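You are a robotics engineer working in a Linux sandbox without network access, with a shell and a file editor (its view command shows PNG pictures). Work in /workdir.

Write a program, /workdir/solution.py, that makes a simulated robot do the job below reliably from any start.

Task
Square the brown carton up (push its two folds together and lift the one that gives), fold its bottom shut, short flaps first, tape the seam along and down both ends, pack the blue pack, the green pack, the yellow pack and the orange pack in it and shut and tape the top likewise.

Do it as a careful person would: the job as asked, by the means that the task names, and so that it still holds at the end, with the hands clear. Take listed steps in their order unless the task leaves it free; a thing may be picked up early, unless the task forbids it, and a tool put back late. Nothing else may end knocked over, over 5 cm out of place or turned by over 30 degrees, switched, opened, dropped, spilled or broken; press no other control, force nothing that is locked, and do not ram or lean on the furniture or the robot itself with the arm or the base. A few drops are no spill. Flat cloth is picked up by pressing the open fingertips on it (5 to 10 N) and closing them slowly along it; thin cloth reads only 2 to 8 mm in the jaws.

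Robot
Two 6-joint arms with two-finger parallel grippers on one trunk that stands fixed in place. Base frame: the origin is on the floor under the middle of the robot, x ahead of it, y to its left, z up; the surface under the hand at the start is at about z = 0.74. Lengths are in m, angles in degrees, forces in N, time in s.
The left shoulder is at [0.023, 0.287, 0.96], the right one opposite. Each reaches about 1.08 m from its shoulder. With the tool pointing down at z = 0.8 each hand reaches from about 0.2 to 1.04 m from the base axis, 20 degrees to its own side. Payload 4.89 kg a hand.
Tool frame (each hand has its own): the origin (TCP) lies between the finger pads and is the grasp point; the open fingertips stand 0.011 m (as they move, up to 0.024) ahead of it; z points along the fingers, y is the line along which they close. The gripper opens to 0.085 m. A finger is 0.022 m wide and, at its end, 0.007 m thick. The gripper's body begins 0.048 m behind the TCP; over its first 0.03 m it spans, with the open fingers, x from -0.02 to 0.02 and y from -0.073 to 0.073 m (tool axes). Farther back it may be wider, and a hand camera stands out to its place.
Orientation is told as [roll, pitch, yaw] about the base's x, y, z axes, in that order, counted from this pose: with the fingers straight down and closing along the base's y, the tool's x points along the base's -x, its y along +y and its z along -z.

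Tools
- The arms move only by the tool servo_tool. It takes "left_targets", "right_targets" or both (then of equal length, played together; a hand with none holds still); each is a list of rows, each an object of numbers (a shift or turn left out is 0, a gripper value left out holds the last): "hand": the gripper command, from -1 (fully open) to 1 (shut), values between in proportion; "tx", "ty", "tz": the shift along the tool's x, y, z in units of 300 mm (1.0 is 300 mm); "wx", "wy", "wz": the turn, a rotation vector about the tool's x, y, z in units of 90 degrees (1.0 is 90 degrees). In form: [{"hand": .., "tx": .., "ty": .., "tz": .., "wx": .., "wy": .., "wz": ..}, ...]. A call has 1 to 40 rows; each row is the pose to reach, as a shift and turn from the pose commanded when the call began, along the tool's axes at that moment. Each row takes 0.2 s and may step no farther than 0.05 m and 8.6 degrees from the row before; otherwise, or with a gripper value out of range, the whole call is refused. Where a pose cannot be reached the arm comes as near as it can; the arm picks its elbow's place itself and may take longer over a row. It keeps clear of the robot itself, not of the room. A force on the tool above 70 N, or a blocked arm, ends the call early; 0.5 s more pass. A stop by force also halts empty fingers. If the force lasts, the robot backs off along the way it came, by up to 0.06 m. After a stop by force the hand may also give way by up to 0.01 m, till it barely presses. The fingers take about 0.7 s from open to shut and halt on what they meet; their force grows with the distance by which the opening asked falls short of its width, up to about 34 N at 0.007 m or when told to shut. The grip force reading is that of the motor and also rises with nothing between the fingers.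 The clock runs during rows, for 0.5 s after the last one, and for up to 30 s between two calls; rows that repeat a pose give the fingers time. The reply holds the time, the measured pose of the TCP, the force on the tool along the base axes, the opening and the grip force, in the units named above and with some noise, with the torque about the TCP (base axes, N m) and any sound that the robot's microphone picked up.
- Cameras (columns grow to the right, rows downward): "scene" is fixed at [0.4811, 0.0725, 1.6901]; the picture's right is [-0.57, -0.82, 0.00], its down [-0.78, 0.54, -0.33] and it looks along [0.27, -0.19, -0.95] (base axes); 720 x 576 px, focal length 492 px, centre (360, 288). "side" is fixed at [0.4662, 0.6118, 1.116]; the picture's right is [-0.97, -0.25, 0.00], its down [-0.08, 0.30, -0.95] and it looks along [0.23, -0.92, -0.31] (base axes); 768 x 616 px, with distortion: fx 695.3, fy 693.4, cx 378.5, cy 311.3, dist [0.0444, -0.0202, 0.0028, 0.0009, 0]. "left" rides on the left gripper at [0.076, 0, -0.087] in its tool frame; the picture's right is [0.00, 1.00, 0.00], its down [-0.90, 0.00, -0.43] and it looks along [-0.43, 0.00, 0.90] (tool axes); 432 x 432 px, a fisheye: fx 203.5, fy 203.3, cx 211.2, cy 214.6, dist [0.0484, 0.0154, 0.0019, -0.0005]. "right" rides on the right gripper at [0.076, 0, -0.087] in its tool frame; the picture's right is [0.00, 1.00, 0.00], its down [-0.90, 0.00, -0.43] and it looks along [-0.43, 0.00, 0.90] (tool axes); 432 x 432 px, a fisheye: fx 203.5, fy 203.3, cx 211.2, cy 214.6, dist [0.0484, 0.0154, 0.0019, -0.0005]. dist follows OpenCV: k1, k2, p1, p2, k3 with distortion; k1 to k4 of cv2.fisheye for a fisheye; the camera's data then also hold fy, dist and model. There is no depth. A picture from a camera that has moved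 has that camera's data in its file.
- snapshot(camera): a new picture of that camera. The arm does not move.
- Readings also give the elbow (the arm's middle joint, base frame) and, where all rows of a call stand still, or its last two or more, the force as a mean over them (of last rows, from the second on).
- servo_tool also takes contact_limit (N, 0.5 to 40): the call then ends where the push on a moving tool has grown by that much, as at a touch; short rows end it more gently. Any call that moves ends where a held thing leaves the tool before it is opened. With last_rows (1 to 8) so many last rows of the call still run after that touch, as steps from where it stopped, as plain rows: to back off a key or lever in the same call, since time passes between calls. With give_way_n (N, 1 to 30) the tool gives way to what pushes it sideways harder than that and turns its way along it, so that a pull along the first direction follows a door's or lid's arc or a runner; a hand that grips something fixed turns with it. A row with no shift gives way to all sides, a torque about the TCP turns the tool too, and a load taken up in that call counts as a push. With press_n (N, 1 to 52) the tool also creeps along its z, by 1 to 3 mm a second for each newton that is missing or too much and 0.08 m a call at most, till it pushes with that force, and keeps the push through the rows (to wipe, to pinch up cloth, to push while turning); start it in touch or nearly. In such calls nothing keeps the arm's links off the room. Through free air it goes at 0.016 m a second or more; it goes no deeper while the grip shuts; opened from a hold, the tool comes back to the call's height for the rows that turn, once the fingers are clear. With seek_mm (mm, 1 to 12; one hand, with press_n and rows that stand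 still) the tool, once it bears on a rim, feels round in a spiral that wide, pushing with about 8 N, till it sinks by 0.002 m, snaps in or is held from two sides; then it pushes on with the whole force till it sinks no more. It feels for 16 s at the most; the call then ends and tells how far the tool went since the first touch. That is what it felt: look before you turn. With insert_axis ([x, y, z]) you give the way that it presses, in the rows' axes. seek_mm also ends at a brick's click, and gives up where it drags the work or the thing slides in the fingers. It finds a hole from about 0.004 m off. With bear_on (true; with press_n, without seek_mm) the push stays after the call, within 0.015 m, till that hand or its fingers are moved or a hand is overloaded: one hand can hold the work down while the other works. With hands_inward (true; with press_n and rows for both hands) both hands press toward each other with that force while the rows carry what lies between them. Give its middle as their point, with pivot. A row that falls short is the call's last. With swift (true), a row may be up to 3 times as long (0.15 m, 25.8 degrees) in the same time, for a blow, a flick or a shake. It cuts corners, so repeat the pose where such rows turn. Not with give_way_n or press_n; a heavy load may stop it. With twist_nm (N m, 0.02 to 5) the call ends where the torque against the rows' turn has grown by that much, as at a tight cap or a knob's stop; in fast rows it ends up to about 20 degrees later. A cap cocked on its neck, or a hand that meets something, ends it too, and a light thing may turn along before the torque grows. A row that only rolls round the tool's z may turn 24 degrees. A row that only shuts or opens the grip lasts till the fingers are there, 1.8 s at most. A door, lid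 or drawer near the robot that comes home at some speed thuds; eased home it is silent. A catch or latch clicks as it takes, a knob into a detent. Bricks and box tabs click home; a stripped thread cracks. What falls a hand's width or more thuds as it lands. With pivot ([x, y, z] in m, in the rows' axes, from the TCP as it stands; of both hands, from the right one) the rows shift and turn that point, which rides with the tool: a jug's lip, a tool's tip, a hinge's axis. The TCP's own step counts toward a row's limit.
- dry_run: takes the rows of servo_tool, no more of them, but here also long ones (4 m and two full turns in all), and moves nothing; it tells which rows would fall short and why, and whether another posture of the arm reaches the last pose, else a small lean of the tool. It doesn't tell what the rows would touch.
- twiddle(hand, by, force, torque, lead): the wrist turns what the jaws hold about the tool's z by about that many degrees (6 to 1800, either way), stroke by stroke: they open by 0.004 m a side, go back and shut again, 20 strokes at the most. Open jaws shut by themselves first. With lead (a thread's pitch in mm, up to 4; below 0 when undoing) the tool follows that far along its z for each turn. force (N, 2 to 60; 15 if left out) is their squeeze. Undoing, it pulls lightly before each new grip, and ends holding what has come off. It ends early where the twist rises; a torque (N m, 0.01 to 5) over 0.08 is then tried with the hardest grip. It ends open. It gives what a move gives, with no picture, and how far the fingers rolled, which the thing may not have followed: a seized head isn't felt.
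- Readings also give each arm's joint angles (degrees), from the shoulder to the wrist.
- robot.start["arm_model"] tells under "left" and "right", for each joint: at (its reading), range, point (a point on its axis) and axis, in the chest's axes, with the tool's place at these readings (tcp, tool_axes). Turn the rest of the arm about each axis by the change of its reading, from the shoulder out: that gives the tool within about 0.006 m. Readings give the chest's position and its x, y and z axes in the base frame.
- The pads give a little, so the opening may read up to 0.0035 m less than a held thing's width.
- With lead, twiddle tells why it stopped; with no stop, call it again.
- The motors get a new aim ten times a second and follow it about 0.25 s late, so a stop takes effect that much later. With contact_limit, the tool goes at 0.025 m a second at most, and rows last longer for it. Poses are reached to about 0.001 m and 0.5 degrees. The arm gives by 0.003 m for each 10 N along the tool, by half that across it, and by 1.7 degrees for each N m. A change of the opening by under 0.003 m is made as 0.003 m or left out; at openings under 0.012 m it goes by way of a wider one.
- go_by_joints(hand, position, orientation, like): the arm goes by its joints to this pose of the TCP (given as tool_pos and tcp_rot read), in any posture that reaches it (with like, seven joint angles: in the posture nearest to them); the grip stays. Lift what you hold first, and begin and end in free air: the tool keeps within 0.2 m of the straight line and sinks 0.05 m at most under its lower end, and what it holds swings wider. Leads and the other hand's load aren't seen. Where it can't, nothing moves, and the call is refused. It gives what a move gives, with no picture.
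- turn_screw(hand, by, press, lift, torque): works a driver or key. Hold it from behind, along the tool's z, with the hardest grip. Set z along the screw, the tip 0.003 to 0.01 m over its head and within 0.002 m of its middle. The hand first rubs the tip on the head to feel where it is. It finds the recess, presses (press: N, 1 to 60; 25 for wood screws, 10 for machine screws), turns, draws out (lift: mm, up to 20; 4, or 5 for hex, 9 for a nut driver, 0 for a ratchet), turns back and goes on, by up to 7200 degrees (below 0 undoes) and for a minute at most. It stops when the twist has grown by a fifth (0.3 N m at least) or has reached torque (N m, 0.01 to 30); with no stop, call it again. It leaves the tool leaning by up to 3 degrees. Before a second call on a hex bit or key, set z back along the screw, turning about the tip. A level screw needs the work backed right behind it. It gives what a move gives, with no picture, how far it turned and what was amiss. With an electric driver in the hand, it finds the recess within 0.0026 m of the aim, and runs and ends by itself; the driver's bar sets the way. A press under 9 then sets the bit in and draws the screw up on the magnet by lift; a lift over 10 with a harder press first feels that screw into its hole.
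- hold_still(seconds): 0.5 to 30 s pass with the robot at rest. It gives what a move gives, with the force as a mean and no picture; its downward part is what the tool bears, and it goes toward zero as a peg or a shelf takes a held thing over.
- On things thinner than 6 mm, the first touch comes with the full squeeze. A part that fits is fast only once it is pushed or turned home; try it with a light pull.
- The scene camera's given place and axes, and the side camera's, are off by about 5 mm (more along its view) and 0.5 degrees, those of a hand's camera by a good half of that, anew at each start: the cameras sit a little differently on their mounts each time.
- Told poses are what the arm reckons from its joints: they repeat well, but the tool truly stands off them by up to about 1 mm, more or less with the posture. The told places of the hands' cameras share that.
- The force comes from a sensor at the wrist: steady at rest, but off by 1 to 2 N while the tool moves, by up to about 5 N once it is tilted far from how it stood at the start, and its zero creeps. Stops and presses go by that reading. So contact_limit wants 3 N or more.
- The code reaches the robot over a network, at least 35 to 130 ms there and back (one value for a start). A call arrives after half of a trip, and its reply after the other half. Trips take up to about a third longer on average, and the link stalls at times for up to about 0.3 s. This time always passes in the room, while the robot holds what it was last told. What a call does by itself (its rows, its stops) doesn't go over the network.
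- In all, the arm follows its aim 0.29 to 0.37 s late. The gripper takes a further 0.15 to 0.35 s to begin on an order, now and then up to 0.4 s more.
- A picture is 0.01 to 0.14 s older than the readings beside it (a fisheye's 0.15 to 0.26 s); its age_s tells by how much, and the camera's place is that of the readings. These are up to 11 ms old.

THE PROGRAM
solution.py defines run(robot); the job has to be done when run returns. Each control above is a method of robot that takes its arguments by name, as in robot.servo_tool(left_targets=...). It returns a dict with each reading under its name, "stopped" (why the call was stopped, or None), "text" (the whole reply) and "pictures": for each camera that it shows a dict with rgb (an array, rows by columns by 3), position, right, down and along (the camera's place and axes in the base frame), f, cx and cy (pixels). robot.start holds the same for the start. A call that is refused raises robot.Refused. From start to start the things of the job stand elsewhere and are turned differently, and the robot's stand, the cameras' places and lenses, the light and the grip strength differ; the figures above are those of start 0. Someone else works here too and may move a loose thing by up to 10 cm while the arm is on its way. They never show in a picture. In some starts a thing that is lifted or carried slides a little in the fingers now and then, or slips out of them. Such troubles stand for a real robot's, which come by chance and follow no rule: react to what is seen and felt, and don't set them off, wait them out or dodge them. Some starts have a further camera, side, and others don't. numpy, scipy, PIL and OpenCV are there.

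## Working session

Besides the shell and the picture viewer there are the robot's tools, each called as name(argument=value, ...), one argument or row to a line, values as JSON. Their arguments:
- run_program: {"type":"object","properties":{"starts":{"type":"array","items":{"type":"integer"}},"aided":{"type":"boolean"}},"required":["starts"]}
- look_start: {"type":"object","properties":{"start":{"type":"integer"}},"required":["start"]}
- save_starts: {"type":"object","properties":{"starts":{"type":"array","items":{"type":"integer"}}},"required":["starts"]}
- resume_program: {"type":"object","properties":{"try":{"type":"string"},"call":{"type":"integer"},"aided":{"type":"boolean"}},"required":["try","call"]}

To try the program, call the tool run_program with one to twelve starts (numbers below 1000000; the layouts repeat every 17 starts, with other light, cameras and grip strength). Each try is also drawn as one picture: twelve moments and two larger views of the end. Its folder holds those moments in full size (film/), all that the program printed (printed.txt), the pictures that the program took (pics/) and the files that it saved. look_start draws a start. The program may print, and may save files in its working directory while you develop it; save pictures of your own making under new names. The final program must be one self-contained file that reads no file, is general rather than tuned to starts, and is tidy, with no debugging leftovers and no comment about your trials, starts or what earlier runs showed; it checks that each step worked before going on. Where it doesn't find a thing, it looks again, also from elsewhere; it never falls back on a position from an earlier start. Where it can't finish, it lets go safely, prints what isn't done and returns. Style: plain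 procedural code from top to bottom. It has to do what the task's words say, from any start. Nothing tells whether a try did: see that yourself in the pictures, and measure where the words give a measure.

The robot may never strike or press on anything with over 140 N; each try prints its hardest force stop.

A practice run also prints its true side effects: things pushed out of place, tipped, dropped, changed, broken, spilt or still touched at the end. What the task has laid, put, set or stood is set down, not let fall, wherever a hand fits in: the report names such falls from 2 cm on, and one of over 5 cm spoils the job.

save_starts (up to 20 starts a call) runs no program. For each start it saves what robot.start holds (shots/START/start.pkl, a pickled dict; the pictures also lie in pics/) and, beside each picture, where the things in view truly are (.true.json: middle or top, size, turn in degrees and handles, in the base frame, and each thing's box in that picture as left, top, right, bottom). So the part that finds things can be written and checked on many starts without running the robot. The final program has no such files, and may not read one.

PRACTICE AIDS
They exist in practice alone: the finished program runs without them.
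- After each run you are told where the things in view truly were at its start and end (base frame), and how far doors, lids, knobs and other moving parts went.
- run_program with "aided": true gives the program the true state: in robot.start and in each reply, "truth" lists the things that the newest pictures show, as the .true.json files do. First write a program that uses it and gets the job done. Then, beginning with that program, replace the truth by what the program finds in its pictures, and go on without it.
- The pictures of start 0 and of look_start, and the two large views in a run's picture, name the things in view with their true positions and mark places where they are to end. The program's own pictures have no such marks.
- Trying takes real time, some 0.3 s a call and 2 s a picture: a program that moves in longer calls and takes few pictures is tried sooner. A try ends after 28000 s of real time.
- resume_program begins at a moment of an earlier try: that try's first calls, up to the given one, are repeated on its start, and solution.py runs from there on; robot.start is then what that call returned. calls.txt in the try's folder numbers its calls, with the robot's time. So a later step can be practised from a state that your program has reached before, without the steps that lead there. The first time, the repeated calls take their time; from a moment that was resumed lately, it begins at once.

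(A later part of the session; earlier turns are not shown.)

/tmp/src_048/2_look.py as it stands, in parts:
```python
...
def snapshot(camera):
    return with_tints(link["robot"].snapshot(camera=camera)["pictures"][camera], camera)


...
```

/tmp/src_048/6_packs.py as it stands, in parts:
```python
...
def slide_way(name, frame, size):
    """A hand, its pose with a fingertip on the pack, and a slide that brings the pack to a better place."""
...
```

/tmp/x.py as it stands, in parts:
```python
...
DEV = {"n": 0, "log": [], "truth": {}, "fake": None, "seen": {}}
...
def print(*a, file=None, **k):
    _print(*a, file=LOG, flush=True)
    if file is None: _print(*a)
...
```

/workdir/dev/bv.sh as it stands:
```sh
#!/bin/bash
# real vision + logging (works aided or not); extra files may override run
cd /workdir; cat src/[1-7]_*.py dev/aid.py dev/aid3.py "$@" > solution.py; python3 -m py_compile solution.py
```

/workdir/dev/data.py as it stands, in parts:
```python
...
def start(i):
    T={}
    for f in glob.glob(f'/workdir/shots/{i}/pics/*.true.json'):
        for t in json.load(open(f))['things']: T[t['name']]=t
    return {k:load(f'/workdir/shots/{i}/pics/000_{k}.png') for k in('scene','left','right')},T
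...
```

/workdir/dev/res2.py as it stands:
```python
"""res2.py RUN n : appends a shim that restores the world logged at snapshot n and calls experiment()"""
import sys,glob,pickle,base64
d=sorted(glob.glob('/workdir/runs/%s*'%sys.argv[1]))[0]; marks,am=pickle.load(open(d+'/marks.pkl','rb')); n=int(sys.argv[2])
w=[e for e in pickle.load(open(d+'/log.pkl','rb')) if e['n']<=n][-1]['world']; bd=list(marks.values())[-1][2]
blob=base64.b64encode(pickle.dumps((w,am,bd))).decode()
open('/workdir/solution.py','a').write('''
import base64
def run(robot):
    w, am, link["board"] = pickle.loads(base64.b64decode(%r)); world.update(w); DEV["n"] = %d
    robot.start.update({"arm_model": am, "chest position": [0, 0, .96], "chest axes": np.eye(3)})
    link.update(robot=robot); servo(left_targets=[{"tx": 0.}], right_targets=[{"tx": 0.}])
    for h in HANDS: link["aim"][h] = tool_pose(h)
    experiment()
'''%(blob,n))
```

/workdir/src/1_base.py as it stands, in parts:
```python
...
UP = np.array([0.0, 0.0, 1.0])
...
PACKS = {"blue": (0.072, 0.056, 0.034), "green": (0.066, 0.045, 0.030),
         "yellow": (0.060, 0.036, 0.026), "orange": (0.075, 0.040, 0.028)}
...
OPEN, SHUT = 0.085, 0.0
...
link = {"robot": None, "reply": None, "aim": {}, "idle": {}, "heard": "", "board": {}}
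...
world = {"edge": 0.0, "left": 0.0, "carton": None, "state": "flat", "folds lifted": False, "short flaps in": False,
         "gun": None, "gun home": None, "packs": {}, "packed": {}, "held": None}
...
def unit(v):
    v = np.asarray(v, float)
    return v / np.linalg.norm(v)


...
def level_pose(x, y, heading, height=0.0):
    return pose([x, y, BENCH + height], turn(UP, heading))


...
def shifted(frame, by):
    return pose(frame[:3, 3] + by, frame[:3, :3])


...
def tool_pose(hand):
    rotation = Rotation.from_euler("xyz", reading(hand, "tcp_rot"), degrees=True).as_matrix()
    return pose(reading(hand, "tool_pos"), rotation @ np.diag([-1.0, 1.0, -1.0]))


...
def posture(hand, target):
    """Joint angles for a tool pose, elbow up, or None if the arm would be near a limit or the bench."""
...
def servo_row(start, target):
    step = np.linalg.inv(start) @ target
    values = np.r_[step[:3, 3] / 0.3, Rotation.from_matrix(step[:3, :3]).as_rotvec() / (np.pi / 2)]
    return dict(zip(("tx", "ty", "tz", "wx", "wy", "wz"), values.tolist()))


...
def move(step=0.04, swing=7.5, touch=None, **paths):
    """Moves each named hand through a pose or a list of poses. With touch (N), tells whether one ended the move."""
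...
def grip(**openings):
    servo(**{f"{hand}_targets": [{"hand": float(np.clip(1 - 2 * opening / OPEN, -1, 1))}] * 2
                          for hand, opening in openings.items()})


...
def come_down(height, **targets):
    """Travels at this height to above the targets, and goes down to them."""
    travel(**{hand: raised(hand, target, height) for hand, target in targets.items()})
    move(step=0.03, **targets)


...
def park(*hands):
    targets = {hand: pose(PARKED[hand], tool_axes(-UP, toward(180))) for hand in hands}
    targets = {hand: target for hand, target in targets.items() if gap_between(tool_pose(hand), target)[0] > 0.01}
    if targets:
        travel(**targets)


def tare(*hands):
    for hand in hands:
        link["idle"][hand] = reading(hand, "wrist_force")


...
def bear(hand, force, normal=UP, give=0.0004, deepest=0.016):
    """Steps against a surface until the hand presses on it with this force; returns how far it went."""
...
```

View /tmp/b.png

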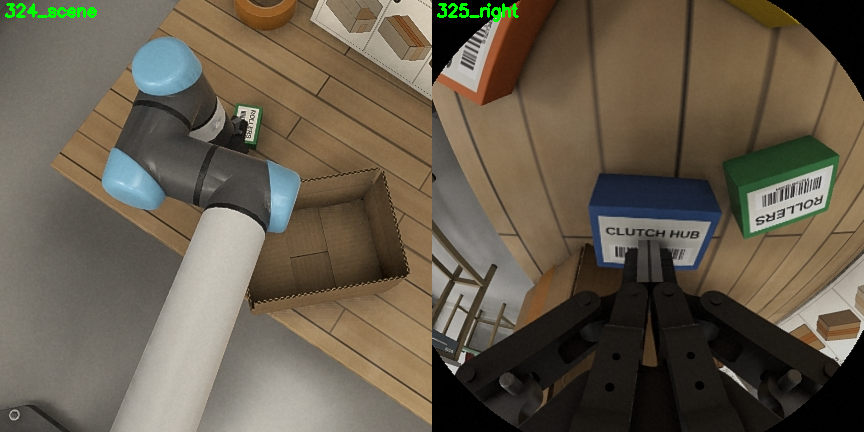

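```bash
cd /workdir; cat > dev/x2.py <<'E'
def experiment():
    frame = level_pose(0.846, -0.141, -4, 0.017); size = PACKS["blue"]; world["packs"]["blue"] = frame, size
    world["carton"] = level_pose(0.8125, -0.305, -46.5, 0.0515)
    park("left")
    hand, on, slide = slide_way("blue", frame, size)
    back = UP * 0.02 - on[:3, 2] * 0.15
    grip(**{hand: SHUT})
    come_down(0.99, **{hand: shifted(on, back)})
    for force in (5, 10, 16):
        move(step=0.015, **{hand: shifted(on, UP * 0.015)})
        tare(hand)
        move(step=0.004, **{hand: on})
        bear(hand, force)
        for k in range(4):
            move(step=0.008, **{hand: shifted(link["aim"][hand], unit(slide) * 0.005)})
        snapshot(hand); print(force, DEV["truth"].get("blue pack", {}).get("centre"))
        move(step=0.015, **{hand: shifted(link["aim"][hand], UP * 0.015)})
E
bash dev/bv.sh dev/x2.py; python3 dev/res2.py 050_start112 238
```

```text
(no output)
```

resume_program(
  try="049_start112",
  call=263,
  aided=true,
)

```text
start 112: the program ran to its end; ended at 616 s after 38 calls; force stops 0; side effects: none; picture: runs/053_start112/film.png
truly, at the start (base frame, m): brown carton middle [0.827, -0.314, 0.742], turned -66.0 degrees; blue pack middle [0.8, -0.103, 0.757], turned -9.0 degrees; brown carton inside top [0.788, -0.331, 0.818], turned -66.0 degrees; green pack middle [0.933, -0.106, 0.755], turned -156.0 degrees; yellow pack middle [0.885, 0.009, 0.753], turned 160.0 degrees; orange pack middle [0.776, -0.011, 0.754], turned 52.0 degrees; brown carton left bottom flap middle [0.739, -0.32, 0.748], turned to 0.0 degrees (shut 90.0, open 0.0); brown carton front bottom flap middle [0.748, -0.349, 0.742], turned to 0.0 degrees (shut 90.0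, open 0.0); brown carton back bottom flap middle [0.808, -0.486, 0.751], turned to 0.0 degrees (shut 90.0, open 0.0); brown carton left wall middle [0.814, -0.286, 0.748], turned to 2.0 degrees (shut 90.0, open 0.0); brown carton right bottom flap middle [0.824, -0.512, 0.744], turned to -0.0 degrees (shut 90.0, open 0.0); brown carton back wall middle [0.887, -0.451, 0.751], turned to 178.0 degrees (shut 90.0, open 0.0)
truly, at the end (base frame, m): brown carton middle [0.867, -0.254, 0.79], turned -46.0 degrees; blue pack middle [0.85, -0.139, 0.757], turned -4.0 degrees; brown carton inside top [0.812, -0.307, 0.748], turned -46.0 degrees; green pack middle [0.933, -0.106, 0.755], turned -156.0 degrees; yellow pack middle [0.885, 0.009, 0.753], turned 160.0 degrees; orange pack middle [0.776, -0.011, 0.754], turned 52.0 degrees; brown carton left wall middle [0.739, -0.231, 0.79], turned to 88.8 degrees (shut 90.0, open 0.0); brown carton front top flap middle [0.867, -0.254, 0.876], turned to 0.9 degrees (shut 90.0, open 0.0); brown carton left top flap middle [0.739, -0.231, 0.872], turned to -0.0 degrees (shut 90.0, open 0.0); brown carton left bottom flap middle [0.766, -0.258, 0.745], turned to 89.8 degrees (shut 90.0, open 0.0); brown carton front bottom flap middle [0.84, -0.28, 0.742], turned to 90.1 degrees (shut 90.0, open 0.0); brown carton back bottom flap middle [0.786, -0.336, 0.742], turned to 90.0 degrees (shut 90.0, open 0.0); brown carton right bottom flap middle [0.86, -0.358, 0.745], turned to 89.8 degrees (shut 90.0, open 0.0); brown carton back wall middle [0.759, -0.362, 0.79], turned to 91.2 degrees (shut 90.0, open 0.0); brown carton back top flap middle [0.759, -0.362, 0.876], turned to 1.1 degrees (shut 90.0, open 0.0); brown carton right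 wall middle [0.887, -0.385, 0.79], turned to 88.8 degrees (shut 90.0, open 0.0)
truly, parts that move: brown carton left bottom flap turns from 90 (shut) to 0 (open) degrees: 0 at the start, 0 to 89.8 on the way, 89.8 at the end; brown carton front bottom flap turns from 90 (shut) to 0 (open) degrees: 0 at the start, 0 to 90.1 on the way, 90.1 at the end; brown carton back bottom flap turns from 90 (shut) to 0 (open) degrees: 0 at the start, 0 to 90 on the way, 90 at the end; brown carton left wall turns from 90 (shut) to 0 (open) degrees: 2 at the start, 2 to 88.8 on the way, 88.8 at the end; brown carton right bottom flap turns from 90 (shut) to 0 (open) degrees: -0 at the start, -0 to 89.8 on the way, 89.8 at the end; brown carton back wall turns from 90 (shut) to 0 (open) degrees: 178 at the start, 91.2 to 178 on the way, 91.2 at the end; brown carton left top flap turns from 90 (shut) to 0 (open) degrees: -0 at the start, -0 to -0 on the way, -0 at the end; brown carton front top flap turns from 90 (shut) to 0 (open) degrees: 0.9 at the start, 0.9 to 0.9 on the way, 0.9 at the end
5 [0.85, -0.139, 0.757]
10 [0.85, -0.139, 0.757]
16 [0.85, -0.139, 0.757]
```

```bash
cd /workdir && d=$(ls -d runs/053*); cut -c1-250 $d/moves.txt | sed 's/ l \[0\.[34][0-9]*, 0\.4[0-9]*, 1[^]]*\] F\[[^]]*\] g[0-9.]* / /; s/experiment:[0-9]*//; s/g0.0000//' | tail -42; grep -h "take_pack" runs/047_start26/moves.txt | grep -A1 "grip" | cut -c1-200 | tail -12
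```

```text
239 t570  | l [0.7888, -0.0998, 1.0322] F[0.3, 0.7, 0.6]  r [0.4009, -0.5004, 1.1002] F[0.2, 0.4, 0.0] g0.0604 
240 t575 travel:328 park:348  | r [0.4009, -0.5003, 1.1002] F[0.0, 0.2, 0.3] g0.0604 
241 t578 grip:305  | r [0.4008, -0.5004, 1.1002] F[-0.3, 0.5, 0.3] g0.0604 
242 t584 travel:328 come_down:335  | l [0.8458, -0.0513, 0.9916] F[0.7, 0.6, 0.1]  r [0.4008, -0.5005, 1.1001] F[-0.2, 0.3, 0.3] g0.0604 
243 t585 come_down:336  | l [0.8461, -0.0514, 0.9504] F[0.2, 0.5, 0.9]  r [0.4008, -0.5004, 1.1002] F[-0.1, 0.2, 0.3] g0.0604 
244 t588  | l [0.8463, -0.1287, 0.8165] F[0.5, 0.7, 0.3]  r [0.4008, -0.5004, 1.1002] F[0.4, 0.2, 0.4] g0.0604 
245 t589  | l [0.8462, -0.1284, 0.8018] F[0.8, 0.1, 0.6]  r [0.4008, -0.5004, 1.1002] F[-0.1, 0.1, 0.8] g0.0604 
246 t590 bear:370  | l [0.8461, -0.1284, 0.801] F[0.1, 0.3, 2.9]  r [0.4007, -0.5004, 1.1002] F[0.3, 0.1, 0.6] g0.0604 
247 t591 bear:370  | l [0.8461, -0.1284, 0.801] F[-0.5, 0.2, 3.6]  r [0.4007, -0.5004, 1.1002] F[0.1, 0.3, 0.5] g0.0604 
248 t592 bear:370  | l [0.8466, -0.1286, 0.801] F[-0.8, 1.0, 5.5]  r [0.4006, -0.5004, 1.1003] F[0.3, 0.0, 0.7] g0.0604 
249 t593  | l [0.8432, -0.1267, 0.8009] F[2.8, -1.3, 5.0]  r [0.4007, -0.5004, 1.1002] F[-0.1, 0.1, 0.5] g0.0604 
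250 t594  | l [0.839, -0.124, 0.8009] F[3.5, -0.5, 4.4]  r [0.4007, -0.5004, 1.1002] F[0.0, -0.1, 0.5] g0.0604 
251 t595  | l [0.8348, -0.1215, 0.8008] F[2.8, -0.5, 4.5]  r [0.4008, -0.5004, 1.1002] F[0.1, 0.2, 0.6] g0.0604 
252 t596  | l [0.8306, -0.1192, 0.8009] F[3.7, -0.9, 5.6]  r [0.4007, -0.5004, 1.1002] F[0.2, 0.1, 0.7] g0.0604 
5 [0.85, -0.139, 0.757]
254 t597  | l [0.829, -0.1186, 0.8126] F[0.7, 0.1, 0.4]  r [0.4009, -0.5004, 1.1001] F[0.0, 0.2, 0.5] g0.0604 
255 t598  | l [0.8465, -0.1287, 0.8162] F[0.4, 1.0, 0.2]  r [0.4008, -0.5004, 1.1001] F[0.0, -0.1, 0.3] g0.0604 
256 t599  | l [0.8469, -0.1293, 0.8019] F[0.3, 0.5, 1.1]  r [0.4008, -0.5004, 1.1002] F[0.2, -0.1, 0.6] g0.0604 
257 t600 bear:370  | l [0.847, -0.1294, 0.8012] F[-1.1, 0.8, 5.3]  r [0.4007, -0.5004, 1.1002] F[0.2, 0.3, 0.7] g0.0604 
258 t601 bear:370  | l [0.847, -0.1294, 0.8012] F[-1.7, 0.8, 9.3]  r [0.4005, -0.5004, 1.1003] F[0.0, 0.1, 0.9] g0.0604 
259 t602  | l [0.8443, -0.1268, 0.8007] F[4.1, -2.3, 7.6]  r [0.4007, -0.5005, 1.1002] F[-0.1, 0.2, 0.5] g0.0604 
260 t603  | l [0.8398, -0.1243, 0.8008] F[4.4, -2.7, 8.0]  r [0.4007, -0.5005, 1.1002] F[0.2, 0.1, 0.6] g0.0604 
261 t604  | l [0.8356, -0.1217, 0.8009] F[4.3, -1.3, 7.8]  r [0.4007, -0.5004, 1.1002] F[0.2, -0.2, 0.5] g0.0604 
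262 t605  | l [0.8315, -0.1193, 0.8007] F[5.4, -1.4, 8.6]  r [0.4007, -0.5004, 1.1002] F[0.0, 0.1, 0.7] g0.0604 
10 [0.85, -0.139, 0.757]
264 t606  | l [0.8293, -0.1184, 0.8108] F[0.3, 0.4, 0.0]  r [0.4009, -0.5005, 1.1001] F[0.5, -0.4, 0.5] g0.0604 
265 t607  | l [0.8462, -0.129, 0.8168] F[0.4, 0.6, 0.0]  r [0.4009, -0.5003, 1.1002] F[0.0, -0.3, 0.6] g0.0604 
266 t608  | l [0.8468, -0.1295, 0.8022] F[0.6, 0.4, 0.6]  r [0.4008, -0.5004, 1.1002] F[0.0, -0.1, 0.7] g0.0604 
267 t609 bear:370  | l [0.8471, -0.1294, 0.8009] F[-1.2, 0.9, 5.9]  r [0.4006, -0.5004, 1.1002] F[-0.1, 0.0, 0.7] g0.0604 
268 t610 bear:370  | l [0.847, -0.1294, 0.8008] F[-2.8, 1.4, 12.2]  r [0.4004, -0.5003, 1.1004] F[-0.1, -0.1, 0.4] g0.0604 
269 t611 bear:370  | l [0.847, -0.1294, 0.8008] F[-3.7, 1.4, 13.8]  r [0.4004, -0.5003, 1.1004] F[0.1, 0.2, 0.5] g0.0604 
270 t612 bear:370  | l [0.847, -0.1293, 0.8008] F[-3.4, 1.4, 15.6]  r [0.4003, -0.5003, 1.1004] F[0.2, 0.0, 0.5] g0.0604 
271 t613  | l [0.8451, -0.1276, 0.801] F[6.3, -4.5, 13.8]  r [0.4006, -0.5005, 1.1002] F[-0.1, 0.1, 0.5] g0.0604 
272 t614  | l [0.8411, -0.125, 0.801] F[7.2, -4.0, 13.8]  r [0.4006, -0.5004, 1.1003] F[0.0, -0.2, 0.3] g0.0604 
273 t614  | l [0.8369, -0.1221, 0.8008] F[7.3, -3.4, 13.7]  r [0.4006, -0.5005, 1.1002] F[0.1, -0.2, 0.8] g0.0604 
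274 t615  | l [0.8328, -0.1196, 0.8007] F[7.3, -4.3, 14.8]  r [0.4006, -0.5005, 1.1002] F[-0.1, -0.2, 0.7] g0.0604 
16 [0.85, -0.139, 0.757]
276 t616  | l [0.8298, -0.1191, 0.8062] F[0.6, 0.3, -0.1]  r [0.4009, -0.5004, 1.1002] F[0.0, 0.1, 0.5] g0.0604 
--
292 t659 grip:304 take_pack:1399 pack_one:1448 | l [0.4009, 0.451, 1.0984] F[0.6, -0.1, 0.3] g0.0605 r [0.4016, -0.5021, 1.0991] F[-1.1, 0.3, 0.1] g0.0480 
293 t665 travel:327 come_down:334 take_pack:1400 | l [0.8116, 0.2012, 1.002] F[0.0, -0.2, -0.3] g0.0605 r [0.4016, -0.5022, 1.0992] F[-0.5, -0.6, 0.2] g0.0480 
--
298 t673 grip:304 take_pack:1416 pack_one:1448 | l [0.8098, 0.2048, 0.7706] F[0.2, -0.4, 3.0] g0.0391 r [0.4016, -0.5022, 1.0992] F[-0.7, 0.0, 0.4] g0.0480 
299 t675 take_pack:1421 pack_one:1448 attempt:1485 | l [0.81, 0.2044, 0.8504] F[0.4, 0.6, -0.9] g0.0391 r [0.4016, -0.5021, 1.0991] F[-0.8, -0.3, 0.0] g0.0480 
--
311 t704 grip:304 take_pack:1399 pack_one:1448 | l [0.3988, 0.4488, 1.0998] F[1.0, 0.0, 0.7] g0.0521 r [0.4017, -0.5022, 1.0991] F[-1.3, -0.5, 0.2] g0.0600 
312 t710 travel:327 come_down:334 take_pack:1400 | l [0.3986, 0.4488, 1.0998] F[1.1, -0.1, 0.3] g0.0521 r [0.5603, -0.0597, 0.9999] F[-0.4, -0.9, -1.3] g0.0600 
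--
317 t718 grip:304 take_pack:1416 pack_one:1448 | l [0.3987, 0.4488, 1.0998] F[0.7, -0.3, 0.0] g0.0521 r [0.558, -0.0595, 0.7683] F[-0.8, -0.1, 0.6] g0.0391 
318 t720 take_pack:1421 pack_one:1448 attempt:1485 | l [0.3987, 0.4488, 1.0998] F[0.7, -0.3, 0.1] g0.0521 r [0.5577, -0.0598, 0.8483] F[-1.0, -0.6, -0.3] g0.0391 
```

```bash
cd /workdir; cat > dev/x3.py <<'E'
def experiment():
    print(link["robot"].start["text"][:1500])
    print(link["robot"].start["arm_model"]["right"]["range"])
    here = tool_pose("right")
    for name, by in (("back", -here[:3, 2] * 0.025), ("up", UP * 0.025), ("in", np.array([-.025, 0, 0])), ("right", np.array([0, -.025, 0]))):
        print(name, link["robot"].dry_run(right_targets=[servo_row(here, shifted(here, by))])["text"][:420], posture("right", shifted(here, by)))
E
bash dev/bv.sh dev/x3.py; python3 dev/res2.py 050_start112 238
```

```text
(no output)
```

resume_program(
  try="049_start112",
  call=714,
)

```text
start 112: the program ran to its end; ended at 1662 s after 5 calls; force stops 0; side effects: none; picture: runs/054_start112/film.png
truly, at the start (base frame, m): brown carton middle [0.827, -0.314, 0.742], turned -66.0 degrees; blue pack middle [0.8, -0.103, 0.757], turned -9.0 degrees; brown carton inside top [0.788, -0.331, 0.818], turned -66.0 degrees; green pack middle [0.933, -0.106, 0.755], turned -156.0 degrees; yellow pack middle [0.885, 0.009, 0.753], turned 160.0 degrees; orange pack middle [0.776, -0.011, 0.754], turned 52.0 degrees; brown carton left bottom flap middle [0.739, -0.32, 0.748], turned to 0.0 degrees (shut 90.0, open 0.0); brown carton front bottom flap middle [0.748, -0.349, 0.742], turned to 0.0 degrees (shut 90.0, open 0.0); brown carton back bottom flap middle [0.808, -0.486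, 0.751], turned to 0.0 degrees (shut 90.0, open 0.0); brown carton left wall middle [0.814, -0.286, 0.748], turned to 2.0 degrees (shut 90.0, open 0.0); brown carton right bottom flap middle [0.824, -0.512, 0.744], turned to -0.0 degrees (shut 90.0, open 0.0); brown carton back wall middle [0.887, -0.451, 0.751], turned to 178.0 degrees (shut 90.0, open 0.0)
truly, at the end (base frame, m): brown carton middle [0.867, -0.254, 0.79], turned -46.0 degrees; blue pack middle [0.847, -0.137, 0.757], turned -4.0 degrees; brown carton inside top [0.812, -0.307, 0.748], turned -46.0 degrees; green pack middle [0.933, -0.106, 0.755], turned -156.0 degrees; yellow pack middle [0.885, 0.009, 0.753], turned 160.0 degrees; orange pack middle [0.776, -0.011, 0.754], turned 52.0 degrees; brown carton left top flap middle [0.739, -0.231, 0.872], turned to -0.0 degrees (shut 90.0, open 0.0); brown carton front top flap middle [0.867, -0.254, 0.876], turned to 0.9 degrees (shut 90.0, open 0.0); brown carton left wall middle [0.739, -0.231, 0.79], turned to 88.8 degrees (shut 90.0, open 0.0); brown carton left bottom flap middle [0.766, -0.258, 0.745], turned to 89.8 degrees (shut 90.0, open 0.0); brown carton front bottom flap middle [0.84, -0.28, 0.742], turned to 90.1 degrees (shut 90.0, open 0.0); parcel tape roll middle [1.151, 0.0, 0.764], turned 0.0 degrees; brown carton back top flap middle [0.759, -0.362, 0.876], turned to 1.1 degrees (shut 90.0, open 0.0); brown carton back bottom flap middle [0.786, -0.336, 0.742], turned to 90.0 degrees (shut 90.0, open 0.0); brown carton right top flap middle [0.887, -0.385, 0.872], turned to -0.0 degrees (shut 90.0, open 0.0); brown carton back wall middle [0.759, -0.362, 0.79], turned to 91.2 degrees (shut 90.0, open 0.0)
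truly, parts that move: brown carton left bottom flap turns from 90 (shut) to 0 (open) degrees: 0 at the start, 0 to 89.8 on the way, 89.8 at the end; brown carton front bottom flap turns from 90 (shut) to 0 (open) degrees: 0 at the start, 0 to 90.1 on the way, 90.1 at the end; brown carton back bottom flap turns from 90 (shut) to 0 (open) degrees: 0 at the start, 0 to 90 on the way, 90 at the end; brown carton left wall turns from 90 (shut) to 0 (open) degrees: 2 at the start, 2 to 88.8 on the way, 88.8 at the end; brown carton right bottom flap turns from 90 (shut) to 0 (open) degrees: -0 at the start, -0 to 89.8 on the way, 89.8 at the end; brown carton back wall turns from 90 (shut) to 0 (open) degrees: 178 at the start, 91.2 to 178 on the way, 91.2 at the end; brown carton left top flap turns from 90 (shut) to 0 (open) degrees: -0 at the start, -0 to -0 on the way, -0 at the end; brown carton front top flap turns from 90 (shut) to 0 (open) degrees: 0.9 at the start, 0.9 to 0.9 on the way, 0.9 at the end
time: 1661.1
left_tool_pos: [0.4003, 0.4505, 1.1011]
left_tcp_rot: [0.0, 0.1, 0.1]
left_wrist_force: [0.7, -1.4, -0.2]
left_moment: [0.22, 0.12, -0.01]
left_finger_gap: 0.0
left_gripper_force: 30.6
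left_joint angles: [-28.1, -24.7, 0.0, 115.1, 90.4, 90.1, -28.1]
left_elbow: [-0.0931, 0.33, 1.346]
right_tool_pos: [0.8405, -0.0299, 0.9034]
right_tcp_rot: [0.2, -16.5, -90.0]
right_wrist_force: [-0.8, 0.3, -0.5]
right_moment: [-0.09, -0.15, 0.01]
right_finger_gap: 0.0
right_gripper_force: 32.8
right_joint angles: [22.0, 75.7, 0.0, 2.4, 71.9, 105.3, 112.8]
right_elbow: [0.4392, -0.2599, 1.065]
right hand out of reach, approached as far as the arm can: row 7 (row 7: joint 3 at its end (1 is at the shoulder); short by 0.006 m and 0.0 degrees)
right joints allow a turn about the tool's z of: [60.0, -280.0]
chest position: [-0.0001, 0.0002, 0.96]
chest axes: [[1.0, 0.0, 0.0], [0.0, 1.0, 0.0], [0.0, 0.0, 1.0]]
[[-170.0, 170.0], [-95.0, 112.0], [0.0, 0.0], [2.0, 164.0], [-66.0, 273.0], [-170.0, 170.0], [-175.0, 175.0]]
back right hand would fall short: row 1 (row 1: joint 3 at its end (1 is at the shoulder); short by 0.017 m and 0.0 degrees; no clear posture reaches the last pose from here; it does with the tool turned by [21.0, -20.0, 6.0] degrees about the base axes) None
up right hand would fall short: row 1 (row 1: joint 3 at its end (1 is at the shoulder); short by 0.009 m and 0.0 degrees; no clear posture reaches the last pose from here; it does with the tool turned by [11.0, -10.0, 3.0] degrees about the base axes) None
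in every row is in reach [ 22.5473  63.8814  26.1969  83.6991 105.2446 113.3913]
right every row is in reach [ 20.4307  66.9436  20.264   81.4071 105.4694 111.2086]
```

```bash
cd /workdir; wc -l src/*.py; cat dev/bf.sh dev/bv.sh; cat src/1_base.py
```

```text
  375 src/1_base.py
  156 src/2_look.py
  270 src/3_see.py
  312 src/4_carton.py
  159 src/5_tape.py
  184 src/6_packs.py
   68 src/7_run.py
 1524 total
#!/bin/bash
# final build
cd /workdir; cat src/[1-7]_*.py > solution.py; python3 -m py_compile solution.py
#!/bin/bash
# real vision + logging (works aided or not); extra files may override run
cd /workdir; cat src/[1-7]_*.py dev/aid.py dev/aid3.py "$@" > solution.py; python3 -m py_compile solution.py
"""Erects a carton, tapes its bottom, packs it and tapes its top, with two arms.

Lengths are in metres, angles in degrees, forces in newtons. A pose is a 4 x 4 matrix in the base frame.
"""
import cv2
import numpy as np
from scipy import ndimage, optimize
from scipy.spatial.transform import Rotation

UP = np.array([0.0, 0.0, 1.0])
BENCH = 0.74
HANDS = ("left", "right")

# The carton. Its frame has the origin in the middle of the walls, x along the seam and z up.
BOARD = 0.0035
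HALF_LENGTH, HALF_WIDTH, HALF_HEIGHT = 0.1068, 0.0768, 0.048  # to the middle of the board
SHORT_HINGE = 0.0435
FLAP = 0.076
FLAT_LENGTH, FLAT_THICKNESS = 0.36, 0.012
SLOT = -0.03  # where the upper flaps of the flat carton meet
TUBE_SLANT = 0.014  # how far the top of the opened carton springs back from over its middle
CENTRE_HEIGHT = {"flat": 0.0, "tube": 0.0785, "standing": 0.124, "bottom up": 0.124,
                 "on its side": 0.0785, "upright": 0.0515, "closed": 0.0515}
SEAM = np.array([[-0.1, 0, HALF_HEIGHT + BOARD / 2], [0.1, 0, HALF_HEIGHT + BOARD / 2]])
OPEN_CARTON = np.array([0.112, 0.082, 0.125])  # half sizes, with the flaps standing
WORK_HEADING = -45.0  # with the seam on this diagonal, the two arms keep clear of each other

# Length, width and height of the packs.
PACKS = {"blue": (0.072, 0.056, 0.034), "green": (0.066, 0.045, 0.030),
         "yellow": (0.060, 0.036, 0.026), "orange": (0.075, 0.040, 0.028)}
LABEL = 0.8  # the share of a pack's length and width that the label on its top takes

# The tape gun. Its frame has x from the handle to the roller, y toward the roll and z up as it lies.
GUN_HEIGHT = 0.029
HUB, HUB_RADIUS, ROLL_RADIUS = np.array([0.035, 0.010, 0.0]), 0.036, 0.0525
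ROLLER = np.array([0.142, -0.051, 0.0])
HANDLE_END, HANDLE_SIZE, HANDLE_ROUNDING = np.array([-0.1535, -0.016, 0.0]), np.array([0.1275, 0.0207, 0.032]), 0.0055
GUN_GRIP, GUN_LEAN = np.array([-0.062, -0.016, 0.0]), 45.0  # at this lean the handle's end rests on the gripper

# The hands.
OPEN, SHUT = 0.085, 0.0
FINGER_WIDTH, FINGER_THICKNESS = 0.022, 0.007
HAND_CAMERA, CAMERA_TILT = np.array([0.076, 0.0, -0.087]), 25.4
JOINTS = [0, 1, 3, 4, 5, 6]
MOST_ROWS = 40
PARKED = {"left": [0.40, 0.45, 1.10], "right": [0.40, -0.50, 1.10]}

# Balls (x, y, z, radius in the tool frame) that cover the camera, the knuckles, the plug and the wrist.
HAND_BALLS = np.array([[0.074, 0, -0.09, 0.025], [0, 0.048, -0.055, 0.022], [0, -0.048, -0.055, 0.022],
                       [-0.04, 0, -0.11, 0.022], [0, 0, -0.17, 0.045]])

# Tints: log(red / green) and log(green / blue), less those of the carton's board.
TINTS = [("grey", -0.22, -0.33), ("wood", -0.02, -0.03), ("tape", 0.2, 0.4), ("red", 0.66, -0.23),
         ("arm", -0.59, -0.48), ("blue", -0.42, -0.65), ("green", -0.62, 0.05), ("orange", 0.4, 0.24),
         ("orange", 0.17, 0.02), ("yellow", -0.06, 0.52), ("yellow", -0.09, 0.22)]

# The middles of the twelve edges of a block that spans from -1 to 1.
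BLOCK_EDGES = np.array([np.roll([0, a, b], axis) for axis in range(3) for a in (-1, 1) for b in (-1, 1)])

# The robot, its last reply, the hands' commanded poses and idle forces, sounds, and each camera's tint of the board.
link = {"robot": None, "reply": None, "aim": {}, "idle": {}, "heard": "", "board": {}}

# What is known of the things: the bench's front edge, how far left it is known to go, and where everything lies.
world = {"edge": 0.0, "left": 0.0, "carton": None, "state": "flat", "folds lifted": False, "short flaps in": False,
         "gun": None, "gun home": None, "packs": {}, "packed": {}, "held": None}


class Trouble(Exception):
    """A step has not worked."""


class Slip(Trouble):
    """What a hand held is no longer in it."""


# ---------------------------------------------------------------- geometry

def unit(v):
    v = np.asarray(v, float)
    return v / np.linalg.norm(v)


def toward(heading):
    return np.array([np.cos(np.radians(heading)), np.sin(np.radians(heading)), 0.0])


def blend(first, second, angle):
    """The direction that leans from first toward second by the angle."""
    return first * np.cos(np.radians(angle)) + second * np.sin(np.radians(angle))


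def turn(axis, angle):
    return Rotation.from_rotvec(unit(axis) * np.radians(angle)).as_matrix()


def pose(position, rotation):
    result = np.eye(4)
    result[:3, :3], result[:3, 3] = rotation, position
    return result


def level_pose(x, y, heading, height=0.0):
    return pose([x, y, BENCH + height], turn(UP, heading))


def heading_of(frame):
    return np.degrees(np.arctan2(frame[1, 0], frame[0, 0]))


def place(frame, points):
    """Points of the frame, in the base frame."""
    return np.asarray(points, float) @ frame[:3, :3].T + frame[:3, 3]


def shifted(frame, by):
    return pose(frame[:3, 3] + by, frame[:3, :3])


def gap_between(first, second):
    """Distance and angle from one pose to another."""
    angle = Rotation.from_matrix(first[:3, :3].T @ second[:3, :3]).magnitude()
    return np.linalg.norm(first[:3, 3] - second[:3, 3]), np.degrees(angle)


def between(first, second, share):
    swing = Rotation.from_matrix(first[:3, :3].T @ second[:3, :3]).as_rotvec()
    return pose(first[:3, 3] * (1 - share) + second[:3, 3] * share,
                first[:3, :3] @ Rotation.from_rotvec(swing * share).as_matrix())


def clearance(block, half_sizes, balls):
    """The smallest gap between a block and some balls (x, y, z, radius)."""
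    balls = np.reshape(balls, (-1, 4))
    beyond = abs(place(np.linalg.inv(block), balls[:, :3])) - half_sizes
    return (np.linalg.norm(np.maximum(beyond, 0), axis=1) - balls[:, 3]).min(initial=1.0)


def tool_axes(fingers, camera_side):
    z = unit(fingers)
    x = unit(camera_side - z * np.dot(camera_side, z))
    return np.column_stack([x, np.cross(z, x), z])


def tool_with(tool_point, at, axes):
    """The tool pose with these axes that has one of its own points at a given place."""
    return pose(at - axes @ np.asarray(tool_point, float), axes)


def fingertips(opening):
    """How far the fingertips stand ahead of the TCP."""
    return np.sqrt(0.055 ** 2 - (opening / 2 - 0.007) ** 2) - 0.031


def touching(point, normal, axes, opening, finger=0):
    """The tool pose that has one fingertip (finger = +1 or -1 along y) or both (0) on a plane."""
    half = FINGER_THICKNESS / 2 if finger else opening / 2 + FINGER_THICKNESS
    clear = FINGER_WIDTH / 2 * abs(normal @ axes[:, 0]) + half * abs(normal @ axes[:, 1])
    tip = [0, finger * (opening + FINGER_THICKNESS) / 2, fingertips(opening)]
    return tool_with(tip, point + normal * clear, axes)


# ---------------------------------------------------------------- arms

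def reading(hand, name):
    return np.asarray(link["reply"][f"{hand}_{name}"], float)


def tool_pose(hand):
    rotation = Rotation.from_euler("xyz", reading(hand, "tcp_rot"), degrees=True).as_matrix()
    return pose(reading(hand, "tool_pos"), rotation @ np.diag([-1.0, 1.0, -1.0]))


def arm_chain(hand, angles):
    """The tool pose at these joint angles, with each joint's axis and a point on it."""
    start = link["robot"].start
    model = start["arm_model"][hand]
    frame = pose(start["chest position"], np.transpose(start["chest axes"]))
    axes, points = [], []
    for joint, angle in zip(JOINTS, angles):
        axis, point = unit(model["axis"][joint]), np.array(model["point"][joint])
        axes.append(frame[:3, :3] @ axis)
        points.append(place(frame, point))
        rotation = turn(axis, angle - model["at"][joint])
        frame = frame @ pose(point - rotation @ point, rotation)
    tool = pose(model["tcp"], tool_axes(model["tool_axes"][2], model["tool_axes"][0]))
    return frame @ tool, np.array(axes), np.array(points)


def shoulder(hand):
    start = link["robot"].start
    return np.add(start["chest position"], start["arm_model"][hand]["point"][0])


def arm_balls(hand, angles):
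    """Balls that cover the lower half of the forearm and the wrist's first two joints."""
    _, _, elbow, first, second, _ = arm_chain(hand, angles)[2]
    return [[*point, 0.052] for point in (*np.linspace(elbow, first, 5)[2:], 1.4 * first - 0.4 * second, second)]


def posture(hand, target):
    """Joint angles for a tool pose, elbow up, or None if the arm would be near a limit or the bench."""
    offset = target[:3, 3] - shoulder(hand)
    angles = np.array([-np.degrees(np.arctan2(offset[1], offset[0])), 25.0, 85.0, 110.0, 90.0, 0.0])
    for _ in range(40):
        tool, axes, points = arm_chain(hand, angles)
        z = tool[:3, 2]
        error = np.r_[target[:3, 3] - tool[:3, 3], 0.3 * np.cross(z, target[:3, 2])]
        if np.linalg.norm(error) < 3e-4:
            break
        slope = np.hstack([np.cross(axes, tool[:3, 3] - points), 0.3 * (axes - np.outer(axes @ z, z))])[:5]
        step = np.degrees(np.linalg.solve(slope @ slope.T + 1e-5 * np.eye(5), slope @ error))
        angles[:5] += step * min(1.0, 15 / abs(step).max())
        angles[2] = max(angles[2], 5.0)
    else:
        return None
    angles[5] = np.degrees(np.arctan2(np.cross(tool[:3, 0], target[:3, 0]) @ axes[5], tool[:3, 0] @ target[:3, 0]))
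    if clearance(level_pose(world["edge"] + 1, 0, 0, -1), np.array([1, 9, 1]), arm_balls(hand, angles)) < 0:
        return None
    low, high = np.array(link["robot"].start["arm_model"][hand]["range"])[JOINTS].T
    return angles if np.all((angles > low + [4, 4, 14, 4, 4, 4]) & (angles < high - 4)) else None


def reaches(hand, *targets):
    """Whether the arm can go through these poses, one after the other."""
    before = None
    for target in targets:
        angles = posture(hand, target)
        if angles is None or (before is not None and abs(angles - before).max() > 120):
            return False
        before = angles
    return True


def least_lean(hand, path_for, leans):
    """The first of the leans with which the arm reaches a whole path."""
    return next((lean for lean in leans if reaches(hand, *path_for(lean))), leans[-1])


def grips(hand, width):
    return abs(reading(hand, "finger_gap") - width) < 0.008


def servo(**arguments):
    try:
        link["reply"] = link["robot"].servo_tool(**arguments)
    except link["robot"].Refused as refusal:
        raise Trouble(f"a move was refused: {refusal}") from refusal
    link["heard"] += " ".join(line for line in link["reply"]["text"].splitlines() if line.startswith("heard"))
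    held = world["held"]
    if held and not grips(held["hand"], held["width"]):
        world["held"] = None
        link["aim"].update({hand: tool_pose(hand) for hand in HANDS})
        raise Slip(f"the {held['name']} has slipped out of the fingers")
    return link["reply"]


def servo_row(start, target):
    step = np.linalg.inv(start) @ target
    values = np.r_[step[:3, 3] / 0.3, Rotation.from_matrix(step[:3, :3]).as_rotvec() / (np.pi / 2)]
    return dict(zip(("tx", "ty", "tz", "wx", "wy", "wz"), values.tolist()))


def subdivide(paths, step, swing):
    """Splits the legs of the hands' paths into rows of at most this length and angle."""
    rows = {hand: [] for hand in paths}
    here = {hand: link["aim"][hand] for hand in paths}
    for leg in range(max(len(path) for path in paths.values())):
        there = {hand: path[min(leg, len(path) - 1)] for hand, path in paths.items()}
        longest = np.max([gap_between(here[hand], there[hand]) for hand in paths], axis=0)
        count = max(1, int(np.ceil(max(longest[0] / step, longest[1] / swing) - 1e-6)))
        for hand in paths:
            rows[hand] += [between(here[hand], there[hand], (k + 1) / count) for k in range(count)]
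        here = there
    return rows


def move(step=0.04, swing=7.5, touch=None, **paths):
    """Moves each named hand through a pose or a list of poses. With touch (N), tells whether one ended the move."""
    paths = {hand: path if isinstance(path, list) else [path] for hand, path in paths.items()}
    options = {"contact_limit": touch} if touch else {}
    for _ in range(12):
        rows = subdivide(paths, step, swing)
        sent = {hand: rows[hand][:MOST_ROWS] for hand in rows}
        reply = servo(**{f"{hand}_targets": [servo_row(link["aim"][hand], row) for row in sent[hand]] for hand in sent},
                      **options)
        why = reply["stopped"] or ("a pose is out of reach" if "out of reach" in reply["text"] else "")
        for hand in HANDS if why else sent:
            link["aim"][hand] = tool_pose(hand) if why else sent[hand][-1]
        done = MOST_ROWS
        if "as much as was asked" in why:
            return True
        if "left the tool" in why:  # open fingers have only come off the carton: go on from the nearest row
            misses = np.sum([[gap_between(row, link["aim"][hand]) @ np.array([1, 0.003]) for row in sent[hand]]
                             for hand in sent], axis=0)
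            done = int(np.argmin(misses))
        elif why:
            raise Trouble(why)
        paths = {hand: rows[hand][done:] for hand in rows if rows[hand][done:]}
        if not paths:
            return False
    raise Trouble("a move is stopped again and again")


def grip(**openings):
    servo(**{f"{hand}_targets": [{"hand": float(np.clip(1 - 2 * opening / OPEN, -1, 1))}] * 2
                          for hand, opening in openings.items()})


def raised(hand, target, height):
    """The pose lifted to this height, and drawn toward the shoulder as far as the arm needs."""
    target = shifted(target, UP * max(0.0, height - target[2, 3]))
    inward = unit((shoulder(hand) - target[:3, 3]) * [1, 1, 0])
    for distance in np.arange(0, 0.3, 0.015):
        if reaches(hand, shifted(target, inward * distance)):
            return shifted(target, inward * distance)
    return target


def travel(**targets):
    """Moves through free air by the joints, so that the wrist rolls the way round that its range allows."""
    starts, ends = {}, {}
    for hand, target in targets.items():
        link["aim"][hand] = tool_pose(hand)
        starts[hand], ends[hand] = reading(hand, "joint angles")[JOINTS], posture(hand, target)
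        if ends[hand] is None:
            raise Trouble("a pose is out of reach")
    legs = 1 + int(max(abs(ends[hand] - starts[hand]).max() for hand in targets) / 7)
    move(step=0.048, swing=8.4, **{
        hand: [arm_chain(hand, starts[hand] + (ends[hand] - starts[hand]) * k / legs)[0] for k in range(1, legs)]
        + [target] for hand, target in targets.items()})


def come_down(height, **targets):
    """Travels at this height to above the targets, and goes down to them."""
    travel(**{hand: raised(hand, target, height) for hand, target in targets.items()})
    move(step=0.03, **targets)


def rise(height, *hands):
    move(step=0.03, **{hand: [shifted(link["aim"][hand], UP * 0.01), raised(hand, link["aim"][hand], height)]
                       for hand in hands})


def park(*hands):
    targets = {hand: pose(PARKED[hand], tool_axes(-UP, toward(180))) for hand in hands}
    targets = {hand: target for hand, target in targets.items() if gap_between(tool_pose(hand), target)[0] > 0.01}
    if targets:
        travel(**targets)


def tare(*hands):
    for hand in hands:
        link["idle"][hand] = reading(hand, "wrist_force")


def push_on(hand, direction):
    """How hard the hand is pushed in this direction, since it was tared."""
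    return (reading(hand, "wrist_force") - link["idle"][hand]) @ direction


def bear(hand, force, normal=UP, give=0.0004, deepest=0.016):
    """Steps against a surface until the hand presses on it with this force; returns how far it went."""
    depth = 0.0
    for _ in range(10):
        missing = force - push_on(hand, normal)
        if abs(missing) < 0.12 * force or (missing > 0 and depth >= deepest):
            break
        step = np.clip(missing * give, -0.004, 0.004)
        depth += step
        move(**{hand: shifted(link["aim"][hand], -normal * step)})
    if push_on(hand, normal) < force / 2:
        raise Trouble(f"the {hand} hand finds nothing to press on")
    return depth
```

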